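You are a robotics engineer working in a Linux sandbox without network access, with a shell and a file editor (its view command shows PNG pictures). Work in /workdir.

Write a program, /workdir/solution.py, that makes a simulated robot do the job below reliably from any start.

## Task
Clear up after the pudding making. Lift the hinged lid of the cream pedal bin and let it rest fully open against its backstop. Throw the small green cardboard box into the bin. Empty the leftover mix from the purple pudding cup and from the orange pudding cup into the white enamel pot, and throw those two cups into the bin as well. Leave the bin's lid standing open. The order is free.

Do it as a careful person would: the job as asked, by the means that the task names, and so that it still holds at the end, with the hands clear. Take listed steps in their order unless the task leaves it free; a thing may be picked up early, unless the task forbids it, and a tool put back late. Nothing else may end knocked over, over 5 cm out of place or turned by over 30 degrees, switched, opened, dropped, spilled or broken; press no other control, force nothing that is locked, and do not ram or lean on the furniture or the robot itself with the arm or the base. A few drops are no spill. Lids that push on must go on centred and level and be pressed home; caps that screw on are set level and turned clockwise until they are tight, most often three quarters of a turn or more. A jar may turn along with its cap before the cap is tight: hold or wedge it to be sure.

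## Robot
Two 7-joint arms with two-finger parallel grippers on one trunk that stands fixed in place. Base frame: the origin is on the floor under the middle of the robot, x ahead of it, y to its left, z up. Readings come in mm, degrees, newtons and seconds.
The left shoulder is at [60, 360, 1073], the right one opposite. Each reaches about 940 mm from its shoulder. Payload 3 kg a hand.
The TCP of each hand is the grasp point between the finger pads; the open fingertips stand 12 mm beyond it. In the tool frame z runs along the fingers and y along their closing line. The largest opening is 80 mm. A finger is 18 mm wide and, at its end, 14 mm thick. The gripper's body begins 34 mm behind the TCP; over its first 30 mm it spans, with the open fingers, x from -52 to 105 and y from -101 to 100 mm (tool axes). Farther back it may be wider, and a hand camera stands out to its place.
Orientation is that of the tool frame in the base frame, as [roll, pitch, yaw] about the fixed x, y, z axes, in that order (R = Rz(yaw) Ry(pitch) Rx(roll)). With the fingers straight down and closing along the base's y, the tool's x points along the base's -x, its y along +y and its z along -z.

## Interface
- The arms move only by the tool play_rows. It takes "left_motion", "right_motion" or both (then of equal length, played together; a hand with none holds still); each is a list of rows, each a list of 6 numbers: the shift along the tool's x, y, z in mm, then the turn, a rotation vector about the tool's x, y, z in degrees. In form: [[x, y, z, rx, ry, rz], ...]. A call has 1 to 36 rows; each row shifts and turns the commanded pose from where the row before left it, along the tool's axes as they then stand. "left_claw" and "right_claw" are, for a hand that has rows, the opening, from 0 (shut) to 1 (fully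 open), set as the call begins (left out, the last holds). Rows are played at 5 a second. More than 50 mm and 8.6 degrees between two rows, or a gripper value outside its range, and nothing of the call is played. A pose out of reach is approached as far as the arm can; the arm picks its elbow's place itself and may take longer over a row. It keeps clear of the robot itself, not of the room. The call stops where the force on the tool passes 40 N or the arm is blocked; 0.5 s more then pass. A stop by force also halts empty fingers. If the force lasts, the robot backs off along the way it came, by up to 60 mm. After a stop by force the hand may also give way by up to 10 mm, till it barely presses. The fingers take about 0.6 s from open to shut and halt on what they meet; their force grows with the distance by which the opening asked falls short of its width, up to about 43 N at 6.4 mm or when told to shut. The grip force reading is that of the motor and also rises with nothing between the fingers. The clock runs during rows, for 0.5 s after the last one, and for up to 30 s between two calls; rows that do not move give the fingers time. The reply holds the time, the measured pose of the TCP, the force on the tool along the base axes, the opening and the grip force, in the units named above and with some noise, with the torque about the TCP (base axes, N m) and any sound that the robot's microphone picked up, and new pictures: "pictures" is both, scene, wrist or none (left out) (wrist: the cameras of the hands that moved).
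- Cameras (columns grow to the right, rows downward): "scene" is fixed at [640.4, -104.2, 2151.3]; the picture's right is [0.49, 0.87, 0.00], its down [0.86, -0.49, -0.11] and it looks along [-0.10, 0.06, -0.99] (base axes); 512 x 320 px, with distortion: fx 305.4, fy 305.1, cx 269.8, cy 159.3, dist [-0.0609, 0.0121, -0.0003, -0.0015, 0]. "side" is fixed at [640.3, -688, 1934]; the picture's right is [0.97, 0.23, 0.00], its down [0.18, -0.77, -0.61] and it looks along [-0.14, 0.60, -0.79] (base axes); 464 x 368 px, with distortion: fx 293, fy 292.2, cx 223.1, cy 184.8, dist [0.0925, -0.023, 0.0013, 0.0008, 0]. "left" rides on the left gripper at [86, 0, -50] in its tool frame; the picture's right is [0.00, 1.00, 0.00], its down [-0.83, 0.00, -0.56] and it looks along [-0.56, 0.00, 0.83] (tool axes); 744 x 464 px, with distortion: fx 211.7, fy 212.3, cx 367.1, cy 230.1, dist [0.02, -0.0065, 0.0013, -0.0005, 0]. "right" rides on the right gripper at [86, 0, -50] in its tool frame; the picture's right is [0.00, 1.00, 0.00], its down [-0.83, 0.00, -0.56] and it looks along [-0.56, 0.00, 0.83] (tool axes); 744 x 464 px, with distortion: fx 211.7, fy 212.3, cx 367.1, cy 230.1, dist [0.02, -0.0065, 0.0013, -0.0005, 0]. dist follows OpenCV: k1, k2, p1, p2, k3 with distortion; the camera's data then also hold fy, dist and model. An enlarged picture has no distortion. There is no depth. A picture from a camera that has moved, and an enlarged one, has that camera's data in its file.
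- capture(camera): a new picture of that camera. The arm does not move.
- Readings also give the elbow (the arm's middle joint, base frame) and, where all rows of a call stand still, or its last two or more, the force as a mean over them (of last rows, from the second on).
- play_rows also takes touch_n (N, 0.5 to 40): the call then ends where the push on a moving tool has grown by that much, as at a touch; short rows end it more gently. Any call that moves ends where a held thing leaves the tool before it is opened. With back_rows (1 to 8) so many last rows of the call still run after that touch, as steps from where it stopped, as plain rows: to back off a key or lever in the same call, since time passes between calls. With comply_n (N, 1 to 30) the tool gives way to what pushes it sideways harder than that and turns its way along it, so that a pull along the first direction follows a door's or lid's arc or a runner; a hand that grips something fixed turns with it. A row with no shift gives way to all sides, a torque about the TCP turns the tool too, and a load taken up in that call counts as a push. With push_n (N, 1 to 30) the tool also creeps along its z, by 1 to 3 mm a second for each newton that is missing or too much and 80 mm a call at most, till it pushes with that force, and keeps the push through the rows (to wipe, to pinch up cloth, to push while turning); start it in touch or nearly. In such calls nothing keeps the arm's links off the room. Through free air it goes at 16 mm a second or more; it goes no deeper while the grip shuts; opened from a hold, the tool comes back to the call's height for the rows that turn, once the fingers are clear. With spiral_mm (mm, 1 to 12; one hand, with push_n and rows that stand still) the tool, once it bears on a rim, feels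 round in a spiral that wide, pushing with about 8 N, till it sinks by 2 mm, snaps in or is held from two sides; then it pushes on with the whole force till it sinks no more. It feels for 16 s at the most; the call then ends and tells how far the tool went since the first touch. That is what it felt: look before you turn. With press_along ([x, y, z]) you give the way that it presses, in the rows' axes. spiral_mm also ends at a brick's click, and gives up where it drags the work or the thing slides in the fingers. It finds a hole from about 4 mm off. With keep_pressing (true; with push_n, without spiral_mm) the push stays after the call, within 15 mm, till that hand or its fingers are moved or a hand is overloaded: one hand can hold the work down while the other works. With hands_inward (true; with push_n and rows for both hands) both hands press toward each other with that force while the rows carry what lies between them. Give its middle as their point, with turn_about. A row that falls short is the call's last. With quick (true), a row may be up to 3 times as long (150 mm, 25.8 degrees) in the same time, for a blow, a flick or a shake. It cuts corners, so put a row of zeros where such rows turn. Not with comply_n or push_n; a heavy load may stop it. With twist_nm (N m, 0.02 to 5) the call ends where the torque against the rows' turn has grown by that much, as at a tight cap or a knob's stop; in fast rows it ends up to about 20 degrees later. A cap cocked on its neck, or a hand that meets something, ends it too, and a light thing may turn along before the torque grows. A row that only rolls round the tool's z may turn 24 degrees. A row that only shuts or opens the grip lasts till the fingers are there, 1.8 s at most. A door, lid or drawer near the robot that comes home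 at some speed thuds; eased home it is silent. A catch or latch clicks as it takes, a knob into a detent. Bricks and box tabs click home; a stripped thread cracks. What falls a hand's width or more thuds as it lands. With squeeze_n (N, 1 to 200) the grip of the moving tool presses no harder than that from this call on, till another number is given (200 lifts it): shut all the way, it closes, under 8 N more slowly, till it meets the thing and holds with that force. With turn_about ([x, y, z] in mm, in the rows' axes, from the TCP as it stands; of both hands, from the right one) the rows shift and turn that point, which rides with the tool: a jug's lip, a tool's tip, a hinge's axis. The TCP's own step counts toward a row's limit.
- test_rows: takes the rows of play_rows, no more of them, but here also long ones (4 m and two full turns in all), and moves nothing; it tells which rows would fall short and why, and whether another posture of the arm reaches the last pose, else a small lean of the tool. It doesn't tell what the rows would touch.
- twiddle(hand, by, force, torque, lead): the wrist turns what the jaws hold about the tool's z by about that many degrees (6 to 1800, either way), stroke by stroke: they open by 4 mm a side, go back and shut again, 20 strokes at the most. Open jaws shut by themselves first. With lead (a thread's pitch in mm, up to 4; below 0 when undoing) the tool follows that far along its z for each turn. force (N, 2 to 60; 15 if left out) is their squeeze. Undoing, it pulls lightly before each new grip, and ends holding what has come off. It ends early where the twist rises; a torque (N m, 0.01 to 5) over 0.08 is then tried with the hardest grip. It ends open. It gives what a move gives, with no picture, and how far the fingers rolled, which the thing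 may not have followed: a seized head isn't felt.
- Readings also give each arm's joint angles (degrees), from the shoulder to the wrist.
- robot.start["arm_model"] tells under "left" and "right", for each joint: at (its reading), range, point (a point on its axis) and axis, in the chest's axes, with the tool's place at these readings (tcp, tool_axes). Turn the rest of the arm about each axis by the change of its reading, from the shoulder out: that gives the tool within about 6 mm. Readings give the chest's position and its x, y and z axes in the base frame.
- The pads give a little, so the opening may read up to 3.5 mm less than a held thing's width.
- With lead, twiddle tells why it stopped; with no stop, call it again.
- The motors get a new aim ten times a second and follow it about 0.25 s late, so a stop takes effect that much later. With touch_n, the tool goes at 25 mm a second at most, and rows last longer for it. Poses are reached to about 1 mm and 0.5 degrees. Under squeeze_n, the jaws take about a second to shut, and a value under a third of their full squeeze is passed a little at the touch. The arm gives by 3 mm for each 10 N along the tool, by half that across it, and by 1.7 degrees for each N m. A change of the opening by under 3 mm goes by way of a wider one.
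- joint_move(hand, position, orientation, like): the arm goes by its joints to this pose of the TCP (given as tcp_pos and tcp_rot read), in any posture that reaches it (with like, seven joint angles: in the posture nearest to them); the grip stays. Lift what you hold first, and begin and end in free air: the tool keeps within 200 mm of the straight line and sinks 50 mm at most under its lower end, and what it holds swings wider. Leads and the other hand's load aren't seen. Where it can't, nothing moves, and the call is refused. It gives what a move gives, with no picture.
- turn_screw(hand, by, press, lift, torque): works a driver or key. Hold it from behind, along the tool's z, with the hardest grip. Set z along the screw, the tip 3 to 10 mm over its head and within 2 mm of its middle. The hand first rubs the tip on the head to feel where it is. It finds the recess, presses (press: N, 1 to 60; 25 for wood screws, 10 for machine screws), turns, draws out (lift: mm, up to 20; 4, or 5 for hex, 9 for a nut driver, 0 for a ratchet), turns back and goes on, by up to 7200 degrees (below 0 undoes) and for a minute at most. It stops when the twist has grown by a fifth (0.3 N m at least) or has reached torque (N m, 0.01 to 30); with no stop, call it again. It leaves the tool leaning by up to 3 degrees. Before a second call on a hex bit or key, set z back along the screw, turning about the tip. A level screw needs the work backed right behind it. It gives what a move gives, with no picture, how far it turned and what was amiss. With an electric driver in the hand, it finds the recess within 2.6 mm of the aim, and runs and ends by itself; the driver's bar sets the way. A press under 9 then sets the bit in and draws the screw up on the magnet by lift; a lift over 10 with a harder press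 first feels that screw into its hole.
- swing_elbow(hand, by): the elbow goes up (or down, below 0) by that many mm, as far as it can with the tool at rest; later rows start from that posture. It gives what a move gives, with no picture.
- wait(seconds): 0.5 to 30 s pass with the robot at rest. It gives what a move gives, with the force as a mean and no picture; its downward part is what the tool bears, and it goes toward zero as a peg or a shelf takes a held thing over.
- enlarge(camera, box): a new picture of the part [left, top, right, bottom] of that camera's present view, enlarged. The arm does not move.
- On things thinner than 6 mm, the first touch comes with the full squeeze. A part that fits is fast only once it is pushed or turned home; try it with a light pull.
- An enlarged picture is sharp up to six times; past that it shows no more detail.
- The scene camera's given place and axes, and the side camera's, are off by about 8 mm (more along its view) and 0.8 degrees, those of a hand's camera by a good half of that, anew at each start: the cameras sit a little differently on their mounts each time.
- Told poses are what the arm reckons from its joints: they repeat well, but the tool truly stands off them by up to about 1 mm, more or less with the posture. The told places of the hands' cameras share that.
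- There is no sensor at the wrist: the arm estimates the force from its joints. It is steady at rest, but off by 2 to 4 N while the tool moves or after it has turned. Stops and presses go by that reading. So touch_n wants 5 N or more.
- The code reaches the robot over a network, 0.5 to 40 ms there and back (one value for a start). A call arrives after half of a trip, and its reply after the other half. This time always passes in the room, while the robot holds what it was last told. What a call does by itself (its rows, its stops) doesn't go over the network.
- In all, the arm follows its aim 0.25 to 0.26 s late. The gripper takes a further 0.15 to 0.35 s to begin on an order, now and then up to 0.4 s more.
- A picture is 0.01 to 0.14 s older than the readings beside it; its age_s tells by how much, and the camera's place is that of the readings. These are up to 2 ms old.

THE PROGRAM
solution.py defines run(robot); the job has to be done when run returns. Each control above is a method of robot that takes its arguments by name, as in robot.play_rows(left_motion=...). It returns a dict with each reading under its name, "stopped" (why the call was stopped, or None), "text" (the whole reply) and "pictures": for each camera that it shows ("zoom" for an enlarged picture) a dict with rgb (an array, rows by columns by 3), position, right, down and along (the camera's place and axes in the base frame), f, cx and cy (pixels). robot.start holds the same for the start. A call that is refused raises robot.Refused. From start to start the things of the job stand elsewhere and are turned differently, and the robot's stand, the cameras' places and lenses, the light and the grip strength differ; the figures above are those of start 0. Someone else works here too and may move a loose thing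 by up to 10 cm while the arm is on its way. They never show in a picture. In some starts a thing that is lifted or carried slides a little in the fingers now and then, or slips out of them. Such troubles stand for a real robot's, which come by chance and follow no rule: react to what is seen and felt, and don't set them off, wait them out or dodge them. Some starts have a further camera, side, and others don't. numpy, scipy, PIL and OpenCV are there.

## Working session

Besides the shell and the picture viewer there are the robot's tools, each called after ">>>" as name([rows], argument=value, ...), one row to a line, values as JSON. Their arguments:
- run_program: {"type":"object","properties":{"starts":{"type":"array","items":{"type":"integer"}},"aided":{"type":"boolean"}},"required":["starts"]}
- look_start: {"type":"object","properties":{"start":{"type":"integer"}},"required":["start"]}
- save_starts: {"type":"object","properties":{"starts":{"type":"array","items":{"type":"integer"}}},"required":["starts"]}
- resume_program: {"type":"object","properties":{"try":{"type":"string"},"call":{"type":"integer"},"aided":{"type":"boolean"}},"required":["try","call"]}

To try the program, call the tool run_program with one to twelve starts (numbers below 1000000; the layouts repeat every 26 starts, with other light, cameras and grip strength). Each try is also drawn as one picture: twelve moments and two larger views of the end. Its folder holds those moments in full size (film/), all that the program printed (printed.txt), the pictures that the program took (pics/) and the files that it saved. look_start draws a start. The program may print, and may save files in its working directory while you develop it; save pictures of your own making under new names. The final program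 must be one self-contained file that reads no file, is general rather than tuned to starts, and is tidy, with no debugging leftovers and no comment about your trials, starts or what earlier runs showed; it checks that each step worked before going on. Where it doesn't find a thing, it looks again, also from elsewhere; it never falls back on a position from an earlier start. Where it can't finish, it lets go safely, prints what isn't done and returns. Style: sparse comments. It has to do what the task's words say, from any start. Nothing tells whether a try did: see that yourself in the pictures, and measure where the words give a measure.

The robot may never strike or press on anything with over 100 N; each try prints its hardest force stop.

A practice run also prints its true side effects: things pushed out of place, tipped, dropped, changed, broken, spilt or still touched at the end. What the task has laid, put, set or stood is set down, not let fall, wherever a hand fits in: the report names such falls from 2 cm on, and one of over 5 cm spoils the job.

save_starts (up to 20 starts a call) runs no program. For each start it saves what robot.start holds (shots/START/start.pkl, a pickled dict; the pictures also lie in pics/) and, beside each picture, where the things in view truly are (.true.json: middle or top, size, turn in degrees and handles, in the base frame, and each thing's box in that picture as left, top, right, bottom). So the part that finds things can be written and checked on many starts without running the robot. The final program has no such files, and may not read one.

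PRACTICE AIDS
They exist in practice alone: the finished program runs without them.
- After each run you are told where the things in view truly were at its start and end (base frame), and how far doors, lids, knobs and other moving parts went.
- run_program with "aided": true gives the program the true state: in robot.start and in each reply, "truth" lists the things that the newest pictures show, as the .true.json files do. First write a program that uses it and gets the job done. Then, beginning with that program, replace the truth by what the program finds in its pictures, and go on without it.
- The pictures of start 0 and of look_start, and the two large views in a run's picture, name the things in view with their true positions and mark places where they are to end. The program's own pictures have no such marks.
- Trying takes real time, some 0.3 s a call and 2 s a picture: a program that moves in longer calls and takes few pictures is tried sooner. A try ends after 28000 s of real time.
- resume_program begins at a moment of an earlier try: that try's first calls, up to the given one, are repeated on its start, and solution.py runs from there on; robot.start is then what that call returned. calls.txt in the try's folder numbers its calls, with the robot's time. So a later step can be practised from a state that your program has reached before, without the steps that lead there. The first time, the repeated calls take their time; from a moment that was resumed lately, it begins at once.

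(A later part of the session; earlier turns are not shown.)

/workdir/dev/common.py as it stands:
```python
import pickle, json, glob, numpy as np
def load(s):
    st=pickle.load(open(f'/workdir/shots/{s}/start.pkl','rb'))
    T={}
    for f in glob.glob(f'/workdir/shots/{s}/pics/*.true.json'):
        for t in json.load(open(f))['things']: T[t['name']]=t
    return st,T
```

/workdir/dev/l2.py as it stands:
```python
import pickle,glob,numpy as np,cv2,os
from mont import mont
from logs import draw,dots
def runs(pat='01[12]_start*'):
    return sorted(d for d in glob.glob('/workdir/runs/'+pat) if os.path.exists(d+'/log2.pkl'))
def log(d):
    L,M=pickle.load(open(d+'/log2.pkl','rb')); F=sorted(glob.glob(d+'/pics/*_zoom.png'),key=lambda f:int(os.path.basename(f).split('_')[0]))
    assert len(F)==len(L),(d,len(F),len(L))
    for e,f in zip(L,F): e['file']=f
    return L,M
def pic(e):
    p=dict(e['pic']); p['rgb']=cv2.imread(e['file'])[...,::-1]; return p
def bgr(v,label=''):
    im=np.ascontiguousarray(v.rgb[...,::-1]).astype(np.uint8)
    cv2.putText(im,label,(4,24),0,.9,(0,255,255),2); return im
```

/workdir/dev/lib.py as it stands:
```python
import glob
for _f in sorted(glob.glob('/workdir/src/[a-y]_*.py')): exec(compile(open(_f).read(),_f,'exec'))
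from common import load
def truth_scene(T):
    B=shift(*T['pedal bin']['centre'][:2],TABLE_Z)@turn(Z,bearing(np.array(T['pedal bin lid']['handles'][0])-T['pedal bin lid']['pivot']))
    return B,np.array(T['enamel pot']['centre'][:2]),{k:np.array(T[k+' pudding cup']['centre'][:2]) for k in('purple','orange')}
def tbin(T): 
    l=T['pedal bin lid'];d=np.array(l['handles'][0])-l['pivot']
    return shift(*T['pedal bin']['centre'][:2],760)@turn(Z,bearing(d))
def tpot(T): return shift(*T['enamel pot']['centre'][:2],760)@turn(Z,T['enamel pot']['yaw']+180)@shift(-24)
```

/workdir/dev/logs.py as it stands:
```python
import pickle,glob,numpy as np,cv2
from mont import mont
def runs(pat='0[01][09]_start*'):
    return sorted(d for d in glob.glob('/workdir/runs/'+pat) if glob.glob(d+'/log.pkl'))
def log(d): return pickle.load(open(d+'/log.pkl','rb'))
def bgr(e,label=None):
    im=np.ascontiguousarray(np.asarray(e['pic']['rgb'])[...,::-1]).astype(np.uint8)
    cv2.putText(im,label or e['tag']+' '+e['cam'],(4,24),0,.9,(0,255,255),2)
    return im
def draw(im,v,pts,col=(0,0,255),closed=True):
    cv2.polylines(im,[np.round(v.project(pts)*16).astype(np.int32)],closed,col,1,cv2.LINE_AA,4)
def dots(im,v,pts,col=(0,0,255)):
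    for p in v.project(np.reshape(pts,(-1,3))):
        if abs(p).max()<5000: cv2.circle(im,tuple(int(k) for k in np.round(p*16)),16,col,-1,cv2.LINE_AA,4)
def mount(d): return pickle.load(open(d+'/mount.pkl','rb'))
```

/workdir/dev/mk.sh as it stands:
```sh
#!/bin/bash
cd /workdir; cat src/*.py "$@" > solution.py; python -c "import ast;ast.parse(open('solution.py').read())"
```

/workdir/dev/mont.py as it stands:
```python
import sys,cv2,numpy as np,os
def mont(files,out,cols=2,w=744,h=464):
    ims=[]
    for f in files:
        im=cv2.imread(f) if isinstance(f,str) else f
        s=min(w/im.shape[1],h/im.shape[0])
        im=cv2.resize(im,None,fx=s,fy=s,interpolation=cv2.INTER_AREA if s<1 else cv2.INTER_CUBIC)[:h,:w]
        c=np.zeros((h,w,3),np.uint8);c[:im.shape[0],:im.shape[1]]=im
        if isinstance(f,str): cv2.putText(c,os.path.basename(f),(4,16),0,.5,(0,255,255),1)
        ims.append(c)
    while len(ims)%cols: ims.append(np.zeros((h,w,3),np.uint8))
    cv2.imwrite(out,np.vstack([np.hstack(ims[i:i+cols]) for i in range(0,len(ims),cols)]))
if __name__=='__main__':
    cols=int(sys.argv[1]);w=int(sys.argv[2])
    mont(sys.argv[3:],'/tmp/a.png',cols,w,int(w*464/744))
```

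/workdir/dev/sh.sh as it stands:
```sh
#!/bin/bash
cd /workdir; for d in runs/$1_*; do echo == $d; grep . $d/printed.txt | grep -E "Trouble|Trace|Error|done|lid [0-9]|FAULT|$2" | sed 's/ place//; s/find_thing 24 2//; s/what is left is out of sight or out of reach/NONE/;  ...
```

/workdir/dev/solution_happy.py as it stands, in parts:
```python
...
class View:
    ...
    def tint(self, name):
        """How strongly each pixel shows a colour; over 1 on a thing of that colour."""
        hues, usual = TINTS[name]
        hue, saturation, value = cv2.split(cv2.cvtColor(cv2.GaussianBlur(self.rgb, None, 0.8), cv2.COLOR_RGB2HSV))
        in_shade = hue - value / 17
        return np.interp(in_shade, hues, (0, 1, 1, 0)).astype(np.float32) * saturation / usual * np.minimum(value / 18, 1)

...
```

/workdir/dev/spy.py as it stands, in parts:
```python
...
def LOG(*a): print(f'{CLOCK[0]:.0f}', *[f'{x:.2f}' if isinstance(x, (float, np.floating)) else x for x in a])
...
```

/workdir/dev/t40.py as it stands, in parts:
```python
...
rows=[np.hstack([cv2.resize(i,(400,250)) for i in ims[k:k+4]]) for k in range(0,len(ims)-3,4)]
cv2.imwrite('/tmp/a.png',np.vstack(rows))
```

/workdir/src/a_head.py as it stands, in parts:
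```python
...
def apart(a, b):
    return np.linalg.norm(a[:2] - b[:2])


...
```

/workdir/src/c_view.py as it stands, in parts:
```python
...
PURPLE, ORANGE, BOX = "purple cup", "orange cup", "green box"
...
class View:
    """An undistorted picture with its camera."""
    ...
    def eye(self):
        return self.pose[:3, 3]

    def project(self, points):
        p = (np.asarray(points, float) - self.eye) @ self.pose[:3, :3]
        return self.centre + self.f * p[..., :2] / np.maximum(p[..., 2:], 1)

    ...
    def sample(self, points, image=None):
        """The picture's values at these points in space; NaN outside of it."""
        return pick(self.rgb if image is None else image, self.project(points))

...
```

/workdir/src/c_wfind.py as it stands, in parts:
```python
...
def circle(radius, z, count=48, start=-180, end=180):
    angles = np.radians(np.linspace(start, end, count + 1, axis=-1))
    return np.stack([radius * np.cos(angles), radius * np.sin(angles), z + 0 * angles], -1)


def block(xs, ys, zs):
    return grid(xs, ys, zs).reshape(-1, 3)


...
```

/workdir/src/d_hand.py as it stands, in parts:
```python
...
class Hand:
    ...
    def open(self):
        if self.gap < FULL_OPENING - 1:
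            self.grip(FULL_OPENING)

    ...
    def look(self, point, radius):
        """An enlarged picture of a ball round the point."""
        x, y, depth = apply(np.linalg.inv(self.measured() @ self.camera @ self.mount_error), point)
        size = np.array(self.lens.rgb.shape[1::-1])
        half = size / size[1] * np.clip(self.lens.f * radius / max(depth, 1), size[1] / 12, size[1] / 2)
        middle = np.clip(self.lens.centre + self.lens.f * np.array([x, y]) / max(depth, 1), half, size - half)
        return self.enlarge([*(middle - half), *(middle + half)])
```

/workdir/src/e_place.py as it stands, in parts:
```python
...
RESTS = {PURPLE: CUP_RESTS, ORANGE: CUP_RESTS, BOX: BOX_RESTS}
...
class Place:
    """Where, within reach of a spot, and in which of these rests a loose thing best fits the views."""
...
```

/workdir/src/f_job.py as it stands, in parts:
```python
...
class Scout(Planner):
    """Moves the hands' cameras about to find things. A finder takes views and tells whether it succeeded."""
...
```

```bash
cd /workdir/dev; cat > t42.py <<'E'
from lib import *
import os,pickle
rows={}
for s in sorted(map(int,os.listdir('/workdir/shots'))):
    st,T=load(s); v=View(st['pictures']['right'],np.eye(4)); sc=View(st['pictures']['scene'],np.eye(4)); l=View(st['pictures']['left'],np.eye(4))
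    r={}
    disc=lambda R:np.vstack([circle(k,0,24) for k in np.linspace(R/6,R,6)])
    for k,n,R,z,w in (('p','purple pudding cup',70,800,v),('o','orange pudding cup',70,800,v),('b','empty agar box',70,800,v),('pot','enamel pot',130,830,v),('bin','pedal bin',110,1120,l)):
        px=w.sample(disc(R)+(*T[n]['centre'][:2],z)); r[k]=np.nanmedian(px.mean(-1))
    pl=block(np.arange(380,720,8),np.arange(-560,0,8),[760]); px=v.sample(pl); m=np.nanmean(px,0)
    r['rb']=100*np.log(m[0]/m[2]); r['g']=100*np.log(m[1]**2/m[0]/m[2]); r['clip']=100*np.mean(px.min(1)>235); r['sat']=100*np.nanmean(1-px.min(1)/(px.max(1)+1))
    g=v.rgb.mean(2); r['noise']=10*np.mean(np.sort(np.abs(g-cv2.blur(g,(3,3))).ravel())[:200000])
    rows[s]=r
pickle.dump(rows,open('/tmp/light.pkl','wb'))
for k in r:
    o=sorted(rows,key=lambda s:rows[s][k]); f=lambda L:' '.join(f'{s}:{rows[s][k]:.0f}' for s in L)
    print(k,'|',f(o[:5]),'| med',f'{rows[o[len(o)//2]][k]:.0f}','|',f(o[-6:]))
E
python t42.py
```

```text
p | 3045:57 3054:63 3072:65 3101:69 30:71 | med 124 | 28:224 3095:229 3081:230 3083:230 2007:232 3128:236
o | 2:41 3072:46 3035:52 3134:55 30:57 | med 96 | 3008:189 3120:202 26:202 2007:207 3128:229 3083:235
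b | 3054:53 3058:55 2:57 3134:58 3049:59 | med 99 | 3021:180 3083:182 3128:186 3117:200 2007:202 3081:206
pot | 3054:86 3049:95 31:99 3058:100 3031:101 | med 153 | 26:230 3083:237 3099:238 5:243 3021:244 3047:251
bin | 3086:72 3047:80 3083:94 3045:95 3117:95 | med 161 | 3070:222 3046:225 3021:228 3006:235 3077:254 3099:254
rb | 3058:-17 3022:-16 3006:-13 3001:-13 3136:-10 | med 5 | 3002:23 3009:24 3060:24 3137:26 19:26 0:27
g | 3083:10 3117:11 2007:12 3128:12 3081:13 | med 34 | 30:45 3058:45 3089:45 3053:45 3035:46 3101:50
clip | 0:0 2:0 3:0 4:0 7:0 | med 0 | 2007:26 3008:27 3117:30 3083:42 3081:44 3128:45
sat | 3083:15 3081:16 2007:16 3128:17 3117:19 | med 34 | 3054:38 0:38 3113:38 3134:38 3111:38 3035:39
noise | 3086:2 3047:2 3065:2 16:2 3119:2 | med 4 | 3102:8 3134:8 3039:8 3012:8 32:8 3022:8
```

```bash
cd /workdir; cat > dev/g1.py <<'E'


# dev only: keep going on the truth where the pictures fail, to collect pictures
NAMES = {PURPLE: 'purple pudding cup', ORANGE: 'orange pudding cup', BOX: 'empty agar box'}
_ft, _cp = Scout.find_thing, Scout.confirm_place
def ft(j, name, disturbed, views):
    t = j.hand.robot.T[NAMES[name]]; spot = np.array([*t['centre'][:2], t['yaw']])
    if _ft(j, name, disturbed, views) and apart(j.places[name].spot, spot) < 8: return True
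    LOG('FAULT unseen', name)
    p = Place(name, RESTS[name][:1], [j.hand.look(t['centre'], 90)], spot, 8); p.spot = spot; p.middle[:2] = spot[:2]; j.places[name] = p
    return True
def cp(j, name, path):
    try: _cp(j, name, path)
    except Trouble: LOG('FAULT unconfirmed', name)
Scout.find_thing, Scout.confirm_place = ft, cp
E
dev/mk.sh dev/spy.py dev/g1.py
```

```text
(no output)
```

>>> run_program(starts=[3128,3083,3081,2007,3117,3047,3099,3077], aided=true)

```text
start 3128: the program ran to its end; ended at 250 s after 142 calls; force stops 0; side effects: none; picture: runs/029_start3128/film.png
truly, at the start (base frame, mm): pedal bin lid middle [634.0, 195.0, 1123.0], turned to -0.0 degrees (shut 0.0, open 94.0); empty agar box middle [648.0, -165.0, 797.0], turned 74.0 degrees; pedal bin middle [635.0, 194.0, 932.0], turned -145.0 degrees; purple pudding cup middle [552.0, -384.0, 783.0], turned 99.0 degrees; enamel pot middle [853.0, -196.0, 806.0], turned 163.0 degrees; orange pudding cup middle [436.0, -291.0, 783.0], turned 121.0 degrees
truly, at the end (base frame, mm): pedal bin lid middle [719.0, 72.0, 1234.0], turned to 94.0 degrees (shut 0.0, open 94.0); empty agar box middle [568.0, 178.0, 799.0], turned 107.0 degrees; pedal bin middle [635.0, 194.0, 932.0], turned -145.0 degrees; purple pudding cup middle [637.0, 264.0, 816.0], turned -165.0 degrees; enamel pot middle [853.0, -196.0, 806.0], turned 163.0 degrees; orange pudding cup middle [700.0, 161.0, 816.0], turned -63.0 degrees
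truly, parts that move: pedal bin lid turns from 0 (shut) to 94 (open) degrees: -0 at the start, -0 to 94 on the way, 94 at the end; pedal turns from 0 (shut) to 6 (open) degrees: -0 at the start, -0 to -0 on the way, -0 at the end; agar box flap turns from 0 (shut) to 150 (open) degrees: -0 at the start, -0 to 0.5 on the way, 0.5 at the end; gas knob turns from 0 (shut) to 170 (open) degrees: 0 at the start, 0 to 0 on the way, 0 at the end; cartridge cover turns from 0 (shut) to 120 (open) degrees: -0 at the start, -0 to -0 on the way, -0 at the end; cartridge lock slides from 0 (shut) to 10 (open) mm: 0 at the start, 0 to 0 on the way, 0 at the end

start 3083: the program ran to its end; ended at 248 s after 141 calls; force stops 0; side effects: none; picture: runs/029_start3083/film.png
truly, at the start (base frame, mm): pedal bin lid middle [572.0, 121.0, 1123.0], turned to -0.0 degrees (shut 0.0, open 94.0); empty agar box middle [547.0, -93.0, 797.0], turned 134.0 degrees; pedal bin middle [572.0, 122.0, 932.0], turned -17.0 degrees; purple pudding cup middle [491.0, -286.0, 783.0], turned 17.0 degrees; enamel pot middle [779.0, -222.0, 806.0], turned 6.0 degrees; orange pudding cup middle [351.0, -323.0, 783.0], turned 35.0 degrees
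truly, at the end (base frame, mm): pedal bin lid middle [616.0, 263.0, 1234.0], turned to 94.0 degrees (shut 0.0, open 94.0); empty agar box middle [534.0, 116.0, 812.0], turned 73.0 degrees; pedal bin middle [572.0, 122.0, 932.0], turned -17.0 degrees; purple pudding cup middle [621.0, 182.0, 807.0], turned 157.0 degrees; enamel pot middle [779.0, -222.0, 806.0], turned 6.0 degrees; orange pudding cup middle [523.0, 180.0, 816.0], turned -152.0 degrees
truly, parts that move: pedal bin lid turns from 0 (shut) to 94 (open) degrees: -0 at the start, -0 to 94 on the way, 94 at the end; gas knob turns from 0 (shut) to 170 (open) degrees: 0 at the start, 0 to 0 on the way, 0 at the end; agar box flap turns from 0 (shut) to 150 (open) degrees: -0 at the start, -0 to 21.7 on the way, -0 at the end; pedal turns from 0 (shut) to 6 (open) degrees: -0 at the start, -0 to -0 on the way, -0 at the end; agar box flap turns from 0 (shut) to 150 (open) degrees: -0 at the start, -0 to -0 on the way, -0 at the end; agar box flap turns from 0 (shut) to 150 (open) degrees: -0 at the start, -0 to -0 on the way, -0 at the end; agar box flap turns from 0 (shut) to 150 (open) degrees: -0 at the start, -0 to -0 on the way, -0 at the end; agar box flap turns from 0 (shut) to 150 (open) degrees: -0 at the start, -0 to -0 on the way, -0 at the end

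start 3081: the program ran to its end; ended at 250 s after 147 calls; force stops 0; side effects: none; picture: runs/029_start3081/film.png
truly, at the start (base frame, mm): pedal bin lid middle [607.0, 208.0, 1123.0], turned to -0.0 degrees (shut 0.0, open 94.0); empty agar box middle [557.0, -145.0, 797.0], turned 74.0 degrees; pedal bin middle [608.0, 207.0, 932.0], turned -143.0 degrees; purple pudding cup middle [520.0, -382.0, 783.0], turned -82.0 degrees; enamel pot middle [737.0, -172.0, 806.0], turned 86.0 degrees; orange pudding cup middle [505.0, -55.0, 783.0], turned 9.0 degrees
truly, at the end (base frame, mm): pedal bin lid middle [698.0, 89.0, 1234.0], turned to 94.0 degrees (shut 0.0, open 94.0); empty agar box middle [658.0, 168.0, 802.0], turned 51.0 degrees; pedal bin middle [608.0, 206.0, 932.0], turned -142.0 degrees; purple pudding cup middle [542.0, 185.0, 807.0], turned 143.0 degrees; enamel pot middle [737.0, -172.0, 806.0], turned 86.0 degrees; orange pudding cup middle [577.0, 272.0, 807.0], turned -14.0 degrees
truly, parts that move: pedal bin lid turns from 0 (shut) to 94 (open) degrees: -0 at the start, -0 to 94 on the way, 94 at the end; pedal turns from 0 (shut) to 6 (open) degrees: -0 at the start, -0 to -0 on the way, -0 at the end; agar box flap turns from 0 (shut) to 150 (open) degrees: -0 at the start, -0 to 0.1 on the way, 0 at the end; gas knob turns from 0 (shut) to 170 (open) degrees: 0 at the start, 0 to 0 on the way, 0 at the end; cartridge cover turns from 0 (shut) to 120 (open) degrees: -0 at the start, -0 to -0 on the way, -0 at the end; cartridge lock slides from 0 (shut) to 10 (open) mm: 0 at the start, 0 to 0 on the way, 0 at the end; agar box flap turns from 0 (shut) to 150 (open) degrees: 0.1 at the start, 0.1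 to 0.1 on the way, 0.1 at the end; agar box flap turns from 0 (shut) to 150 (open) degrees: -0 at the start, -0 to -0 on the way, -0 at the end

start 2007: the program ran to its end; ended at 256 s after 141 calls; force stops 0; side effects: none; picture: runs/029_start2007/film.png
truly, at the start (base frame, mm): pedal bin lid middle [682.0, 76.0, 1123.0], turned to -0.0 degrees (shut 0.0, open 94.0); empty agar box middle [613.0, -259.0, 797.0], turned 98.0 degrees; pedal bin middle [683.0, 76.0, 932.0], turned -91.0 degrees; purple pudding cup middle [536.0, -443.0, 783.0], turned 59.0 degrees; enamel pot middle [894.0, -258.0, 806.0], turned -95.0 degrees; orange pudding cup middle [448.0, -247.0, 783.0], turned 80.0 degrees
truly, at the end (base frame, mm): pedal bin lid middle [831.0, 74.0, 1234.0], turned to 94.0 degrees (shut 0.0, open 94.0); empty agar box middle [648.0, 79.0, 802.0], turned -104.0 degrees; pedal bin middle [683.0, 77.0, 932.0], turned -91.0 degrees; purple pudding cup middle [717.0, 53.0, 807.0], turned -122.0 degrees; enamel pot middle [894.0, -258.0, 806.0], turned -95.0 degrees; orange pudding cup middle [657.0, 5.0, 807.0], turned 97.0 degrees
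truly, parts that move: pedal bin lid turns from 0 (shut) to 94 (open) degrees: -0 at the start, -0 to 94 on the way, 94 at the end; pedal turns from 0 (shut) to 6 (open) degrees: -0 at the start, -0 to -0 on the way, -0 at the end; agar box flap turns from 0 (shut) to 150 (open) degrees: -0 at the start, -0 to 0.1 on the way, 0.1 at the end

start 3117: the program ran to its end; ended at 250 s after 144 calls; force stops 0; side effects: none; picture: runs/029_start3117/film.png
truly, at the start (base frame, mm): pedal bin lid middle [570.0, 176.0, 1123.0], turned to -0.0 degrees (shut 0.0, open 94.0); empty agar box middle [603.0, -275.0, 797.0], turned -31.0 degrees; pedal bin middle [570.0, 177.0, 932.0], turned -7.0 degrees; purple pudding cup middle [494.0, -264.0, 783.0], turned 100.0 degrees; enamel pot middle [835.0, -175.0, 806.0], turned 94.0 degrees; orange pudding cup middle [507.0, -112.0, 783.0], turned 79.0 degrees
truly, at the end (base frame, mm): pedal bin lid middle [587.0, 324.0, 1234.0], turned to 94.0 degrees (shut 0.0, open 94.0); empty agar box middle [633.0, 139.0, 824.0], turned 60.0 degrees; pedal bin middle [570.0, 177.0, 932.0], turned -7.0 degrees; purple pudding cup middle [544.0, 172.0, 815.0], turned -47.0 degrees; enamel pot middle [835.0, -175.0, 806.0], turned 94.0 degrees; orange pudding cup middle [512.0, 146.0, 817.0], turned 136.0 degrees
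truly, parts that move: pedal bin lid turns from 0 (shut) to 94 (open) degrees: -0 at the start, -0 to 94 on the way, 94 at the end; agar box flap turns from 0 (shut) to 150 (open) degrees: -0 at the start, -0 to 16.7 on the way, 14.6 at the end; pedal turns from 0 (shut) to 6 (open) degrees: -0 at the start, -0 to -0 on the way, -0 at the end; gas knob turns from 0 (shut) to 170 (open) degrees: 0 at the start, 0 to 0 on the way, 0 at the end; cartridge cover turns from 0 (shut) to 120 (open) degrees: -0 at the start, -0 to -0 on the way, -0 at the end; agar box flap turns from 0 (shut) to 150 (open) degrees: -0 at the start, -0 to -0 on the way, -0 at the end; agar box flap turns from 0 (shut) to 150 (open) degrees: 16.7 at the start, 16.7 to 16.7 on the way, 16.7 at the end; agar box flap turns from 0 (shut) to 150 (open) degrees: 16.5 at the start, 16.3 to 16.5 on the way, 16.3 at the end

start 3047: the program ran to its end; ended at 251 s after 139 calls; force stops 0; side effects: none; picture: runs/029_start3047/film.png
truly, at the start (base frame, mm): pedal bin lid middle [682.0, 76.0, 1123.0], turned to -0.0 degrees (shut 0.0, open 94.0); empty agar box middle [613.0, -259.0, 797.0], turned 98.0 degrees; pedal bin middle [683.0, 76.0, 932.0], turned -91.0 degrees; purple pudding cup middle [536.0, -443.0, 783.0], turned 59.0 degrees; enamel pot middle [894.0, -258.0, 806.0], turned -95.0 degrees; orange pudding cup middle [448.0, -247.0, 783.0], turned 80.0 degrees
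truly, at the end (base frame, mm): pedal bin lid middle [832.0, 74.0, 1234.0], turned to 94.0 degrees (shut 0.0, open 94.0); empty agar box middle [648.0, 75.0, 802.0], turned -105.0 degrees; pedal bin middle [684.0, 77.0, 932.0], turned -91.0 degrees; purple pudding cup middle [745.0, 57.0, 816.0], turned -122.0 degrees; enamel pot middle [894.0, -258.0, 806.0], turned -95.0 degrees; orange pudding cup middle [720.0, 147.0, 816.0], turned -45.0 degrees
truly, parts that move: pedal bin lid turns from 0 (shut) to 94 (open) degrees: -0 at the start, -0 to 94 on the way, 94 at the end; pedal turns from 0 (shut) to 6 (open) degrees: -0 at the start, -0 to -0 on the way, -0 at the end; agar box flap turns from 0 (shut) to 150 (open) degrees: -0 at the start, -0 to 0.1 on the way, 0.1 at the end

start 3099: the program ran to its end; ended at 254 s after 139 calls; force stops 0; side effects: none; picture: runs/029_start3099/film.png
truly, at the start (base frame, mm): pedal bin lid middle [682.0, 76.0, 1123.0], turned to -0.0 degrees (shut 0.0, open 94.0); empty agar box middle [613.0, -259.0, 797.0], turned 98.0 degrees; pedal bin middle [683.0, 76.0, 932.0], turned -90.0 degrees; purple pudding cup middle [536.0, -443.0, 783.0], turned 59.0 degrees; enamel pot middle [894.0, -258.0, 806.0], turned -95.0 degrees; orange pudding cup middle [448.0, -247.0, 783.0], turned 80.0 degrees
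truly, at the end (base frame, mm): pedal bin lid middle [831.0, 75.0, 1234.0], turned to 94.0 degrees (shut 0.0, open 94.0); empty agar box middle [752.0, 53.0, 799.0], turned -111.0 degrees; pedal bin middle [683.0, 76.0, 932.0], turned -91.0 degrees; purple pudding cup middle [605.0, 101.0, 816.0], turned -120.0 degrees; enamel pot middle [894.0, -258.0, 806.0], turned -95.0 degrees; orange pudding cup middle [675.0, 68.0, 807.0], turned -132.0 degrees
truly, parts that move: pedal bin lid turns from 0 (shut) to 94 (open) degrees: -0 at the start, -0 to 94 on the way, 94 at the end; pedal turns from 0 (shut) to 6 (open) degrees: -0 at the start, -0 to -0 on the way, -0 at the end; agar box flap turns from 0 (shut) to 150 (open) degrees: -0 at the start, -0 to 0.7 on the way, -0 at the end; agar box flap turns from 0 (shut) to 150 (open) degrees: -0 at the start, -0 to -0 on the way, -0 at the end; agar box flap turns from 0 (shut) to 150 (open) degrees: 0.7 at the start, 0.7 to 0.7 on the way, 0.7 at the end; agar box flap turns from 0 (shut) to 150 (open) degrees: 0.3 at the start, 0.3 to 0.3 on the way, 0.3 at the end

start 3077: the program ran to its end; ended at 245 s after 141 calls; force stops 0; side effects: none; picture: runs/029_start3077/film.png
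truly, at the start (base frame, mm): pedal bin lid middle [586.0, 221.0, 1123.0], turned to -0.0 degrees (shut 0.0, open 94.0); empty agar box middle [595.0, -46.0, 797.0], turned -89.0 degrees; pedal bin middle [587.0, 221.0, 932.0], turned -91.0 degrees; purple pudding cup middle [448.0, -209.0, 783.0], turned -84.0 degrees; enamel pot middle [805.0, -140.0, 806.0], turned -85.0 degrees; orange pudding cup middle [425.0, -5.0, 783.0], turned 163.0 degrees
truly, at the end (base frame, mm): pedal bin lid middle [736.0, 218.0, 1234.0], turned to 94.0 degrees (shut 0.0, open 94.0); empty agar box middle [544.0, 171.0, 802.0], turned -44.0 degrees; pedal bin middle [588.0, 223.0, 932.0], turned -92.0 degrees; purple pudding cup middle [620.0, 250.0, 807.0], turned 145.0 degrees; enamel pot middle [805.0, -140.0, 806.0], turned -85.0 degrees; orange pudding cup middle [531.0, 259.0, 807.0], turned -137.0 degrees
truly, parts that move: pedal bin lid turns from 0 (shut) to 94 (open) degrees: -0 at the start, -0 to 94 on the way, 94 at the end; pedal turns from 0 (shut) to 6 (open) degrees: -0 at the start, -0 to -0 on the way, -0 at the end; agar box flap turns from 0 (shut) to 150 (open) degrees: -0 at the start, -0 to 0.1 on the way, 0 at the end; gas knob turns from 0 (shut) to 170 (open) degrees: 0 at the start, 0 to 0 on the way, 0 at the end; agar box flap turns from 0 (shut) to 150 (open) degrees: -0 at the start, -0 to -0 on the way, -0 at the end; agar box flap turns from 0 (shut) to 150 (open) degrees: -0 at the start, -0 to -0 on the way, -0 at the end; agar box flap turns from 0 (shut) to 150 (open) degrees: -0 at the start, -0 to -0 on the way, -0 at the end; cartridge cover turns from 0 (shut) to 120 (open) degrees: -0 at the start, -0 to -0 on the way, -0 at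 the end
```

```bash
cd /workdir; dev/sh.sh 022 "bare"; cat > dev/mins.py <<'E'
import sys,glob,re,collections
for d in sorted(glob.glob(f'/workdir/runs/{sys.argv[1]}_*')):
    m=collections.defaultdict(list)
    for l in open(d+'/printed.txt'):
        w=l.split()
        if len(w)>3 and re.fullmatch(r'-?\d\.\d\d',w[-1]):
            if w[1]=='place':
                if ' 24 ' in l or 'confirm' in l: m[w[2][:3]].append(float(w[-1]))
            elif w[1]=='lid': m['lid'].append(float(w[-1]))
            elif 'score' in w[2]: m[('c' if 'confirm' in w[1] else '')+w[2].replace('_score','')].append(float(w[-1]))
    print(d.split('start')[1],' '.join(f'{k} {min(v):.2f}' for k,v in sorted(m.items())))
E
python dev/mins.py 022
```

```text
== runs/022_*
grep: runs/022_*/printed.txt: No such file or directory
```

```bash
cd /workdir; dev/sh.sh 029 "bare"; python dev/mins.py 029
```

```text
== runs/029_start2007
51 lid 94.25 0.49;61 FAULT unseen purple;98 FAULT unseen purple;117 bare 0.49;149 bare 0.78;190 bare 0.56;222 bare 0.90;251 lid 94.25 0.44;All done.;

== runs/029_start3047
52 lid 94.00 0.61;116 bare 0.60;148 bare 0.84;186 bare 0.57;219 bare 0.93;246 lid 94.25 0.57;All done.;

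== runs/029_start3077
52 lid 94.00 0.41;61 FAULT unseen orange;96 FAULT unseen orange;115 bare 0.50;147 bare 0.93;186 bare 0.58;216 bare 0.80;241 lid 93.75 0.50;All done.;

== runs/029_start3081
54 lid 94.00 0.61;65 FAULT unseen purple;100 FAULT unseen purple;120 bare 0.56;149 bare 0.83;170 FAULT unseen purple;178 FAULT unconfirmed purple;187 bare 0.18;219 bare 0.74;247 lid 94.00 0.64;All done.;

== runs/029_start3083
54 lid 93.75 0.46;114 bare 0.55;148 bare 0.91;184 bare 0.55;218 bare 0.99;245 lid 93.75 0.38;All done.;

== runs/029_start3099
53 lid 94.25 0.52;117 bare 0.52;150 bare 0.80;188 bare 0.57;220 bare 0.94;249 lid 94.25 0.48;All done.;

== runs/029_start3117
54 lid 94.00 0.46;118 bare 0.52;153 bare 0.90;191 bare 0.52;220 bare 0.77;246 lid 93.75 0.38;All done.;

== runs/029_start3128
51 lid 93.75 0.51;60 FAULT unseen purple;60 FAULT unseen orange;95 FAULT unseen purple;95 FAULT unseen orange;114 bare 0.55;148 bare 0.94;186 bare 0.50;220 bare 0.99;246 lid 93.75 0.63;All done.;

2007 bin 0.57 cmouth 0.47 cpot 0.48 cshut_bin 0.65 gre 0.88 handle 0.59 lid 0.44 ora 0.84 pot 0.82 pur 0.53 score 0.57 shut_bin 0.66 tab 0.76
3047 bin 0.56 cmouth 0.50 cpot 0.48 cshut_bin 0.57 gre 0.90 handle 0.61 lid 0.57 ora 0.93 pot 0.43 pur 0.76 score 0.61 shut_bin 0.64 tab 0.74
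3077 bin 0.48 cmouth 0.48 cpot 0.52 cshut_bin 0.62 gre 0.73 handle 0.46 lid 0.41 ora 0.49 pot 0.85 pur 0.89 score 0.61 shut_bin 0.71 tab 0.60
3081 bin 0.46 cmouth 0.49 cpot 0.51 cshut_bin 0.59 gre 0.71 handle 1.00 lid 0.61 ora 0.77 pot 0.76 pur 0.31 score 0.31 shut_bin 0.66 tab 0.54
3083 bin 0.60 cmouth 0.54 cpot 0.49 cshut_bin 0.51 gre 0.71 handle 1.00 lid 0.38 ora 0.56 pot 0.87 pur 0.90 score 0.52 shut_bin 0.67 tab 0.70
3099 bin 0.54 cmouth 0.52 cpot 0.47 cshut_bin 0.66 gre 0.91 handle 0.69 lid 0.48 ora 0.64 pot 0.76 pur 0.79 score 0.61 shut_bin 0.68 tab 0.75
3117 bin 0.55 cmouth 0.52 cpot 0.41 cshut_bin 0.52 gre 0.60 handle 0.99 lid 0.38 ora 0.91 pot 0.85 pur 0.90 score 0.53 shut_bin 0.67 tab 0.69
3128 bin 0.49 cmouth 0.60 cpot 0.52 cshut_bin 0.57 gre 0.73 handle 0.50 lid 0.51 ora 0.49 pot 0.84 pur 0.51 score 0.25 shut_bin 0.68 tab 0.56
```

>>> run_program(starts=[3086,3072,3054,3058,3022,3137], aided=true)

```text
start 3086: the program ran to its end; ended at 245 s after 138 calls; force stops 0; side effects: none; picture: runs/030_start3086/film.png
truly, at the start (base frame, mm): pedal bin lid middle [629.0, 250.0, 1123.0], turned to -0.0 degrees (shut 0.0, open 94.0); empty agar box middle [628.0, 6.0, 797.0], turned 107.0 degrees; pedal bin middle [630.0, 250.0, 932.0], turned -90.0 degrees; purple pudding cup middle [522.0, -315.0, 783.0], turned -11.0 degrees; enamel pot middle [843.0, -117.0, 806.0], turned 84.0 degrees; orange pudding cup middle [523.0, -184.0, 783.0], turned -71.0 degrees
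truly, at the end (base frame, mm): pedal bin lid middle [778.0, 250.0, 1234.0], turned to 94.0 degrees (shut 0.0, open 94.0); empty agar box middle [606.0, 208.0, 799.0], turned 78.0 degrees; pedal bin middle [630.0, 250.0, 932.0], turned -90.0 degrees; purple pudding cup middle [602.0, 184.0, 845.0], turned -146.0 degrees; enamel pot middle [843.0, -117.0, 806.0], turned 84.0 degrees; orange pudding cup middle [619.0, 276.0, 816.0], turned 13.0 degrees
truly, parts that move: pedal bin lid turns from 0 (shut) to 94 (open) degrees: -0 at the start, -0 to 94 on the way, 94 at the end; pedal turns from 0 (shut) to 6 (open) degrees: -0 at the start, -0 to -0 on the way, -0 at the end; agar box flap turns from 0 (shut) to 150 (open) degrees: -0 at the start, -0 to 28 on the way, 27.2 at the end; gas knob turns from 0 (shut) to 170 (open) degrees: 0 at the start, 0 to 0 on the way, 0 at the end; agar box flap turns from 0 (shut) to 150 (open) degrees: -0 at the start, -0 to -0 on the way, -0 at the end; agar box flap turns from 0 (shut) to 150 (open) degrees: -0 at the start, -0 to -0 on the way, -0 at the end; agar box flap turns from 0 (shut) to 150 (open) degrees: -0 at the start, -0 to -0 on the way, -0 at the end; agar box flap turns from 0 (shut) to 150 (open) degrees: -0 at the start, -0 to -0 on the way, -0 at the end

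start 3072: the program ran to its end; ended at 257 s after 145 calls; force stops 0; side effects: none; picture: runs/030_start3072/film.png
truly, at the start (base frame, mm): pedal bin lid middle [679.0, 100.0, 1123.0], turned to -0.0 degrees (shut 0.0, open 94.0); empty agar box middle [669.0, -106.0, 797.0], turned -157.0 degrees; pedal bin middle [680.0, 100.0, 932.0], turned -90.0 degrees; purple pudding cup middle [426.0, -344.0, 783.0], turned 153.0 degrees; enamel pot middle [863.0, -263.0, 806.0], turned 101.0 degrees; orange pudding cup middle [479.0, 29.0, 783.0], turned -55.0 degrees
truly, at the end (base frame, mm): pedal bin lid middle [828.0, 100.0, 1234.0], turned to 94.0 degrees (shut 0.0, open 94.0); empty agar box middle [611.0, 80.0, 799.0], turned 105.0 degrees; pedal bin middle [680.0, 100.0, 932.0], turned -90.0 degrees; purple pudding cup middle [760.0, 120.0, 816.0], turned -57.0 degrees; enamel pot middle [863.0, -263.0, 806.0], turned 101.0 degrees; orange pudding cup middle [710.0, 80.0, 815.0], turned -107.0 degrees
truly, parts that move: pedal bin lid turns from 0 (shut) to 94 (open) degrees: -0 at the start, -0 to 94 on the way, 94 at the end; pedal turns from 0 (shut) to 6 (open) degrees: -0 at the start, -0 to -0 on the way, -0 at the end; agar box flap turns from 0 (shut) to 150 (open) degrees: -0 at the start, -0 to 0.3 on the way, -0 at the end; gas knob turns from 0 (shut) to 170 (open) degrees: 0 at the start, 0 to 0 on the way, 0 at the end; agar box flap turns from 0 (shut) to 150 (open) degrees: -0 at the start, -0 to -0 on the way, -0 at the end; agar box flap turns from 0 (shut) to 150 (open) degrees: -0 at the start, -0 to -0 on the way, -0 at the end; agar box flap turns from 0 (shut) to 150 (open) degrees: -0 at the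 start, -0 to -0 on the way, -0 at the end; agar box flap turns from 0 (shut) to 150 (open) degrees: -0 at the start, -0 to -0 on the way, -0 at the end

start 3054: the program ran to its end; ended at 257 s after 141 calls; force stops 0; side effects: none; picture: runs/030_start3054/film.png
truly, at the start (base frame, mm): pedal bin lid middle [634.0, 188.0, 1123.0], turned to -0.0 degrees (shut 0.0, open 94.0); empty agar box middle [560.0, -12.0, 797.0], turned -122.0 degrees; pedal bin middle [635.0, 188.0, 932.0], turned -92.0 degrees; purple pudding cup middle [550.0, -332.0, 783.0], turned -160.0 degrees; enamel pot middle [817.0, -285.0, 806.0], turned 81.0 degrees; orange pudding cup middle [384.0, -152.0, 783.0], turned -28.0 degrees
truly, at the end (base frame, mm): pedal bin lid middle [783.0, 183.0, 1234.0], turned to 94.0 degrees (shut 0.0, open 94.0); empty agar box middle [598.0, 138.0, 812.0], turned -157.0 degrees; pedal bin middle [636.0, 189.0, 932.0], turned -93.0 degrees; purple pudding cup middle [593.0, 253.0, 807.0], turned 23.0 degrees; enamel pot middle [817.0, -285.0, 806.0], turned 81.0 degrees; orange pudding cup middle [676.0, 256.0, 815.0], turned 163.0 degrees
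truly, parts that move: pedal bin lid turns from 0 (shut) to 94 (open) degrees: -0 at the start, -0 to 94 on the way, 94 at the end; pedal turns from 0 (shut) to 6 (open) degrees: -0 at the start, -0 to -0 on the way, -0 at the end; agar box flap turns from 0 (shut) to 150 (open) degrees: -0 at the start, -0 to 26.9 on the way, 26.9 at the end; gas knob turns from 0 (shut) to 170 (open) degrees: 0 at the start, 0 to 0 on the way, 0 at the end; cartridge cover turns from 0 (shut) to 120 (open) degrees: -0 at the start, -0 to -0 on the way, -0 at the end; cartridge lock slides from 0 (shut) to 10 (open) mm: 0 at the start, 0 to 0 on the way, 0 at the end

start 3058: the program ran to its end; ended at 246 s after 140 calls; force stops 0; side effects: none; picture: runs/030_start3058/film.png
truly, at the start (base frame, mm): pedal bin lid middle [535.0, 156.0, 1123.0], turned to -0.0 degrees (shut 0.0, open 94.0); empty agar box middle [520.0, -60.0, 797.0], turned -90.0 degrees; pedal bin middle [535.0, 155.0, 932.0], turned -156.0 degrees; purple pudding cup middle [462.0, -331.0, 783.0], turned 180.0 degrees; enamel pot middle [682.0, -189.0, 806.0], turned 178.0 degrees; orange pudding cup middle [337.0, -193.0, 783.0], turned -120.0 degrees
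truly, at the end (base frame, mm): pedal bin lid middle [594.0, 19.0, 1234.0], turned to 94.0 degrees (shut 0.0, open 94.0); empty agar box middle [487.0, 106.0, 799.0], turned 118.0 degrees; pedal bin middle [535.0, 155.0, 932.0], turned -156.0 degrees; purple pudding cup middle [585.0, 218.0, 816.0], turned 166.0 degrees; enamel pot middle [682.0, -189.0, 806.0], turned 178.0 degrees; orange pudding cup middle [515.0, 234.0, 816.0], turned 84.0 degrees
truly, parts that move: pedal bin lid turns from 0 (shut) to 94 (open) degrees: -0 at the start, -0 to 94 on the way, 94 at the end; pedal turns from 0 (shut) to 6 (open) degrees: -0 at the start, -0 to -0 on the way, -0 at the end; gas knob turns from 0 (shut) to 170 (open) degrees: 0 at the start, 0 to 0 on the way, 0 at the end; agar box flap turns from 0 (shut) to 150 (open) degrees: -0 at the start, -0 to 32.2 on the way, 32.2 at the end; cartridge cover turns from 0 (shut) to 120 (open) degrees: -0 at the start, -0 to -0 on the way, -0 at the end; cartridge lock slides from 0 (shut) to 10 (open) mm: 0 at the start, 0 to 0 on the way, 0 at the end; agar box flap turns from 0 (shut) to 150 (open) degrees: -0 at the start, -0 to -0 on the way, -0 at the end; agar box flap turns from 0 (shut) to 150 (open) degrees: -0 at the start, -0 to -0 on the way, -0 at the end

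start 3022: the program ran to its end; ended at 250 s after 139 calls; force stops 0; side effects: none; picture: runs/030_start3022/film.png
truly, at the start (base frame, mm): pedal bin lid middle [633.0, 165.0, 1123.0], turned to -0.0 degrees (shut 0.0, open 94.0); empty agar box middle [579.0, -116.0, 797.0], turned -55.0 degrees; pedal bin middle [634.0, 165.0, 932.0], turned -78.0 degrees; purple pudding cup middle [450.0, -321.0, 783.0], turned 123.0 degrees; enamel pot middle [790.0, -161.0, 806.0], turned -141.0 degrees; orange pudding cup middle [394.0, -150.0, 783.0], turned -33.0 degrees
truly, at the end (base frame, mm): pedal bin lid middle [779.0, 194.0, 1234.0], turned to 94.0 degrees (shut 0.0, open 94.0); empty agar box middle [582.0, 166.0, 799.0], turned -19.0 degrees; pedal bin middle [634.0, 166.0, 932.0], turned -79.0 degrees; purple pudding cup middle [715.0, 181.0, 815.0], turned -76.0 degrees; enamel pot middle [790.0, -161.0, 806.0], turned -141.0 degrees; orange pudding cup middle [660.0, 160.0, 815.0], turned 88.0 degrees
truly, parts that move: pedal bin lid turns from 0 (shut) to 94 (open) degrees: -0 at the start, -0 to 94 on the way, 94 at the end; pedal turns from 0 (shut) to 6 (open) degrees: -0 at the start, -0 to -0 on the way, -0 at the end; agar box flap turns from 0 (shut) to 150 (open) degrees: -0 at the start, -0 to 30.4 on the way, 29.5 at the end; gas knob turns from 0 (shut) to 170 (open) degrees: 0 at the start, 0 to 0 on the way, 0 at the end; cartridge cover turns from 0 (shut) to 120 (open) degrees: -0 at the start, -0 to -0 on the way, -0 at the end; agar box flap turns from 0 (shut) to 150 (open) degrees: -0 at the start, -0 to -0 on the way, -0 at the end; agar box flap turns from 0 (shut) to 150 (open) degrees: 30.4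 at the start, 30 to 30.4 on the way, 30 at the end

start 3137: the program ran to its end; ended at 255 s after 142 calls; force stops 0; side effects: none; picture: runs/030_start3137/film.png
truly, at the start (base frame, mm): pedal bin lid middle [629.0, 100.0, 1123.0], turned to -0.0 degrees (shut 0.0, open 94.0); empty agar box middle [552.0, -177.0, 797.0], turned -72.0 degrees; pedal bin middle [630.0, 100.0, 932.0], turned -90.0 degrees; purple pudding cup middle [495.0, -494.0, 783.0], turned -114.0 degrees; enamel pot middle [807.0, -297.0, 806.0], turned 87.0 degrees; orange pudding cup middle [376.0, -65.0, 783.0], turned -29.0 degrees
truly, at the end (base frame, mm): pedal bin lid middle [778.0, 100.0, 1234.0], turned to 94.0 degrees (shut 0.0, open 94.0); empty agar box middle [577.0, 46.0, 799.0], turned 44.0 degrees; pedal bin middle [630.0, 100.0, 932.0], turned -90.0 degrees; purple pudding cup middle [619.0, 161.0, 807.0], turned 33.0 degrees; enamel pot middle [807.0, -297.0, 806.0], turned 87.0 degrees; orange pudding cup middle [647.0, 84.0, 807.0], turned -31.0 degrees
truly, parts that move: pedal bin lid turns from 0 (shut) to 94 (open) degrees: -0 at the start, -0 to 94 on the way, 94 at the end; pedal turns from 0 (shut) to 6 (open) degrees: -0 at the start, -0 to -0 on the way, -0 at the end; gas knob turns from 0 (shut) to 170 (open) degrees: 0 at the start, 0 to 0 on the way, 0 at the end; agar box flap turns from 0 (shut) to 150 (open) degrees: -0 at the start, -0 to 18.5 on the way, 18.5 at the end; cartridge cover turns from 0 (shut) to 120 (open) degrees: -0 at the start, -0 to -0 on the way, -0 at the end; agar box flap turns from 0 (shut) to 150 (open) degrees: -0 at the start, -0 to -0 on the way, -0 at the end; agar box flap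 turns from 0 (shut) to 150 (open) degrees: 18.5 at the start, 18.5 to 18.5 on the way, 18.5 at the end; agar box flap turns from 0 (shut) to 150 (open) degrees: 18.5 at the start, 18.5 to 18.5 on the way, 18.5 at the end
```

```bash
cd /workdir; dev/sh.sh 030 "bare"; python dev/mins.py 030
```

```text
== runs/030_start3022
51 lid 93.75 0.59;117 bare 0.53;150 bare 0.89;187 bare 0.55;219 bare 0.99;246 lid 93.75 0.42;All done.;

== runs/030_start3054
52 lid 94.00 0.45;124 bare 0.46;158 bare 0.92;195 bare 0.46;226 bare 0.99;253 lid 93.75 0.50;All done.;

== runs/030_start3058
53 lid 94.50 0.52;118 bare 0.56;151 bare 1.00;188 bare 0.54;216 bare 0.76;241 lid 94.50 0.64;All done.;

== runs/030_start3072
54 lid 94.00 0.55;119 bare 0.54;151 bare 0.95;191 bare 0.58;222 bare 1.00;252 lid 94.50 0.49;All done.;

== runs/030_start3086
49 lid 93.75 0.45;115 bare 0.54;145 bare 0.74;184 bare 0.52;216 bare 0.76;242 lid 94.00 0.58;All done.;

== runs/030_start3137
52 lid 94.25 0.62;123 bare 0.56;157 bare 0.98;193 bare 0.54;226 bare 1.00;252 lid 93.75 0.55;All done.;

3022 bin 0.54 cmouth 0.54 cpot 0.48 cshut_bin 0.61 gre 0.61 handle 0.55 lid 0.42 ora 0.91 pot 0.76 pur 0.91 score 0.51 shut_bin 0.72 tab 0.65
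3054 bin 0.52 cmouth 0.62 cpot 0.40 cshut_bin 0.62 gre 0.50 handle 0.94 lid 0.45 ora 0.91 pot 0.81 pur 0.90 score 0.44 shut_bin 0.71 tab 0.58
3058 bin 0.37 cmouth 0.56 cpot 0.48 cshut_bin 0.64 gre 0.55 handle 0.61 lid 0.52 ora 0.92 pot 0.78 pur 0.91 score 0.58 shut_bin 0.68 tab 0.53
3072 bin 0.55 cmouth 0.41 cpot 0.44 cshut_bin 0.66 gre 0.70 handle 0.88 lid 0.49 ora 0.91 pot 0.83 pur 0.90 score 0.52 shut_bin 0.67 tab 0.76
3086 bin 0.44 cmouth 0.63 cpot 0.54 cshut_bin 0.58 gre 0.71 handle 0.99 lid 0.45 ora 0.92 pot 0.83 pur 0.92 score 0.55 shut_bin 0.71 tab 0.59
3137 bin 0.58 cmouth 0.57 cpot 0.52 cshut_bin 0.65 gre 0.64 handle 0.93 lid 0.55 ora 0.92 pot 0.79 pur 0.88 score 0.53 shut_bin 0.70 tab 0.71
```

```bash
cd /workdir/dev; cat > t43.py <<'E'
from lib import *
from l2 import *
NAMES = {PURPLE: 'purple pudding cup', ORANGE: 'orange pudding cup', BOX: 'empty agar box'}
R=[]
for d in runs('029_*')+runs('030_*'):
    L,M=log(d); best={}
    for e in L:
        if e['thing'] and e['tag'].endswith('/look') and ('confirm_place' in e['tag'] or 'find_thing' in e['tag']):
            t=e['truth'][NAMES[e['thing']]]; spot=np.array([*t['centre'][:2],t['yaw']])
            v=View(pic(e),M[e['cam']])
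            if np.linalg.norm(v.project(t['centre'])-(372,232))>150: continue
            p=Place(e['thing'],RESTS[e['thing']][:1],[v],spot,24)
            if p.score<best.get(e['thing'],[.72])[0]:
                im=bgr(v); tm=cv2.cvtColor(np.clip(v.tint(e['thing'])*128,0,255).astype(np.uint8),cv2.COLOR_GRAY2BGR)
                im=np.hstack([cv2.resize(i[62:402,202:542],(200,200),interpolation=cv2.INTER_AREA) for i in (im,tm)])
                cv2.putText(im,f"{d[-4:]} {e['n']} {p.score:.2f} {apart(p.spot,spot):.0f}",(200,14),0,.5,(0,255,255),1)
                best[e['thing']]=(p.score,im)
    R+=best.values()
R=sorted(R,key=lambda r:r[0])[:12]
cv2.imwrite('/tmp/a.png',np.vstack([np.hstack([r[1] for r in R[k:k+3]]) for k in range(0,12,3)]))
E
python t43.py
```

```text
(no output)
```

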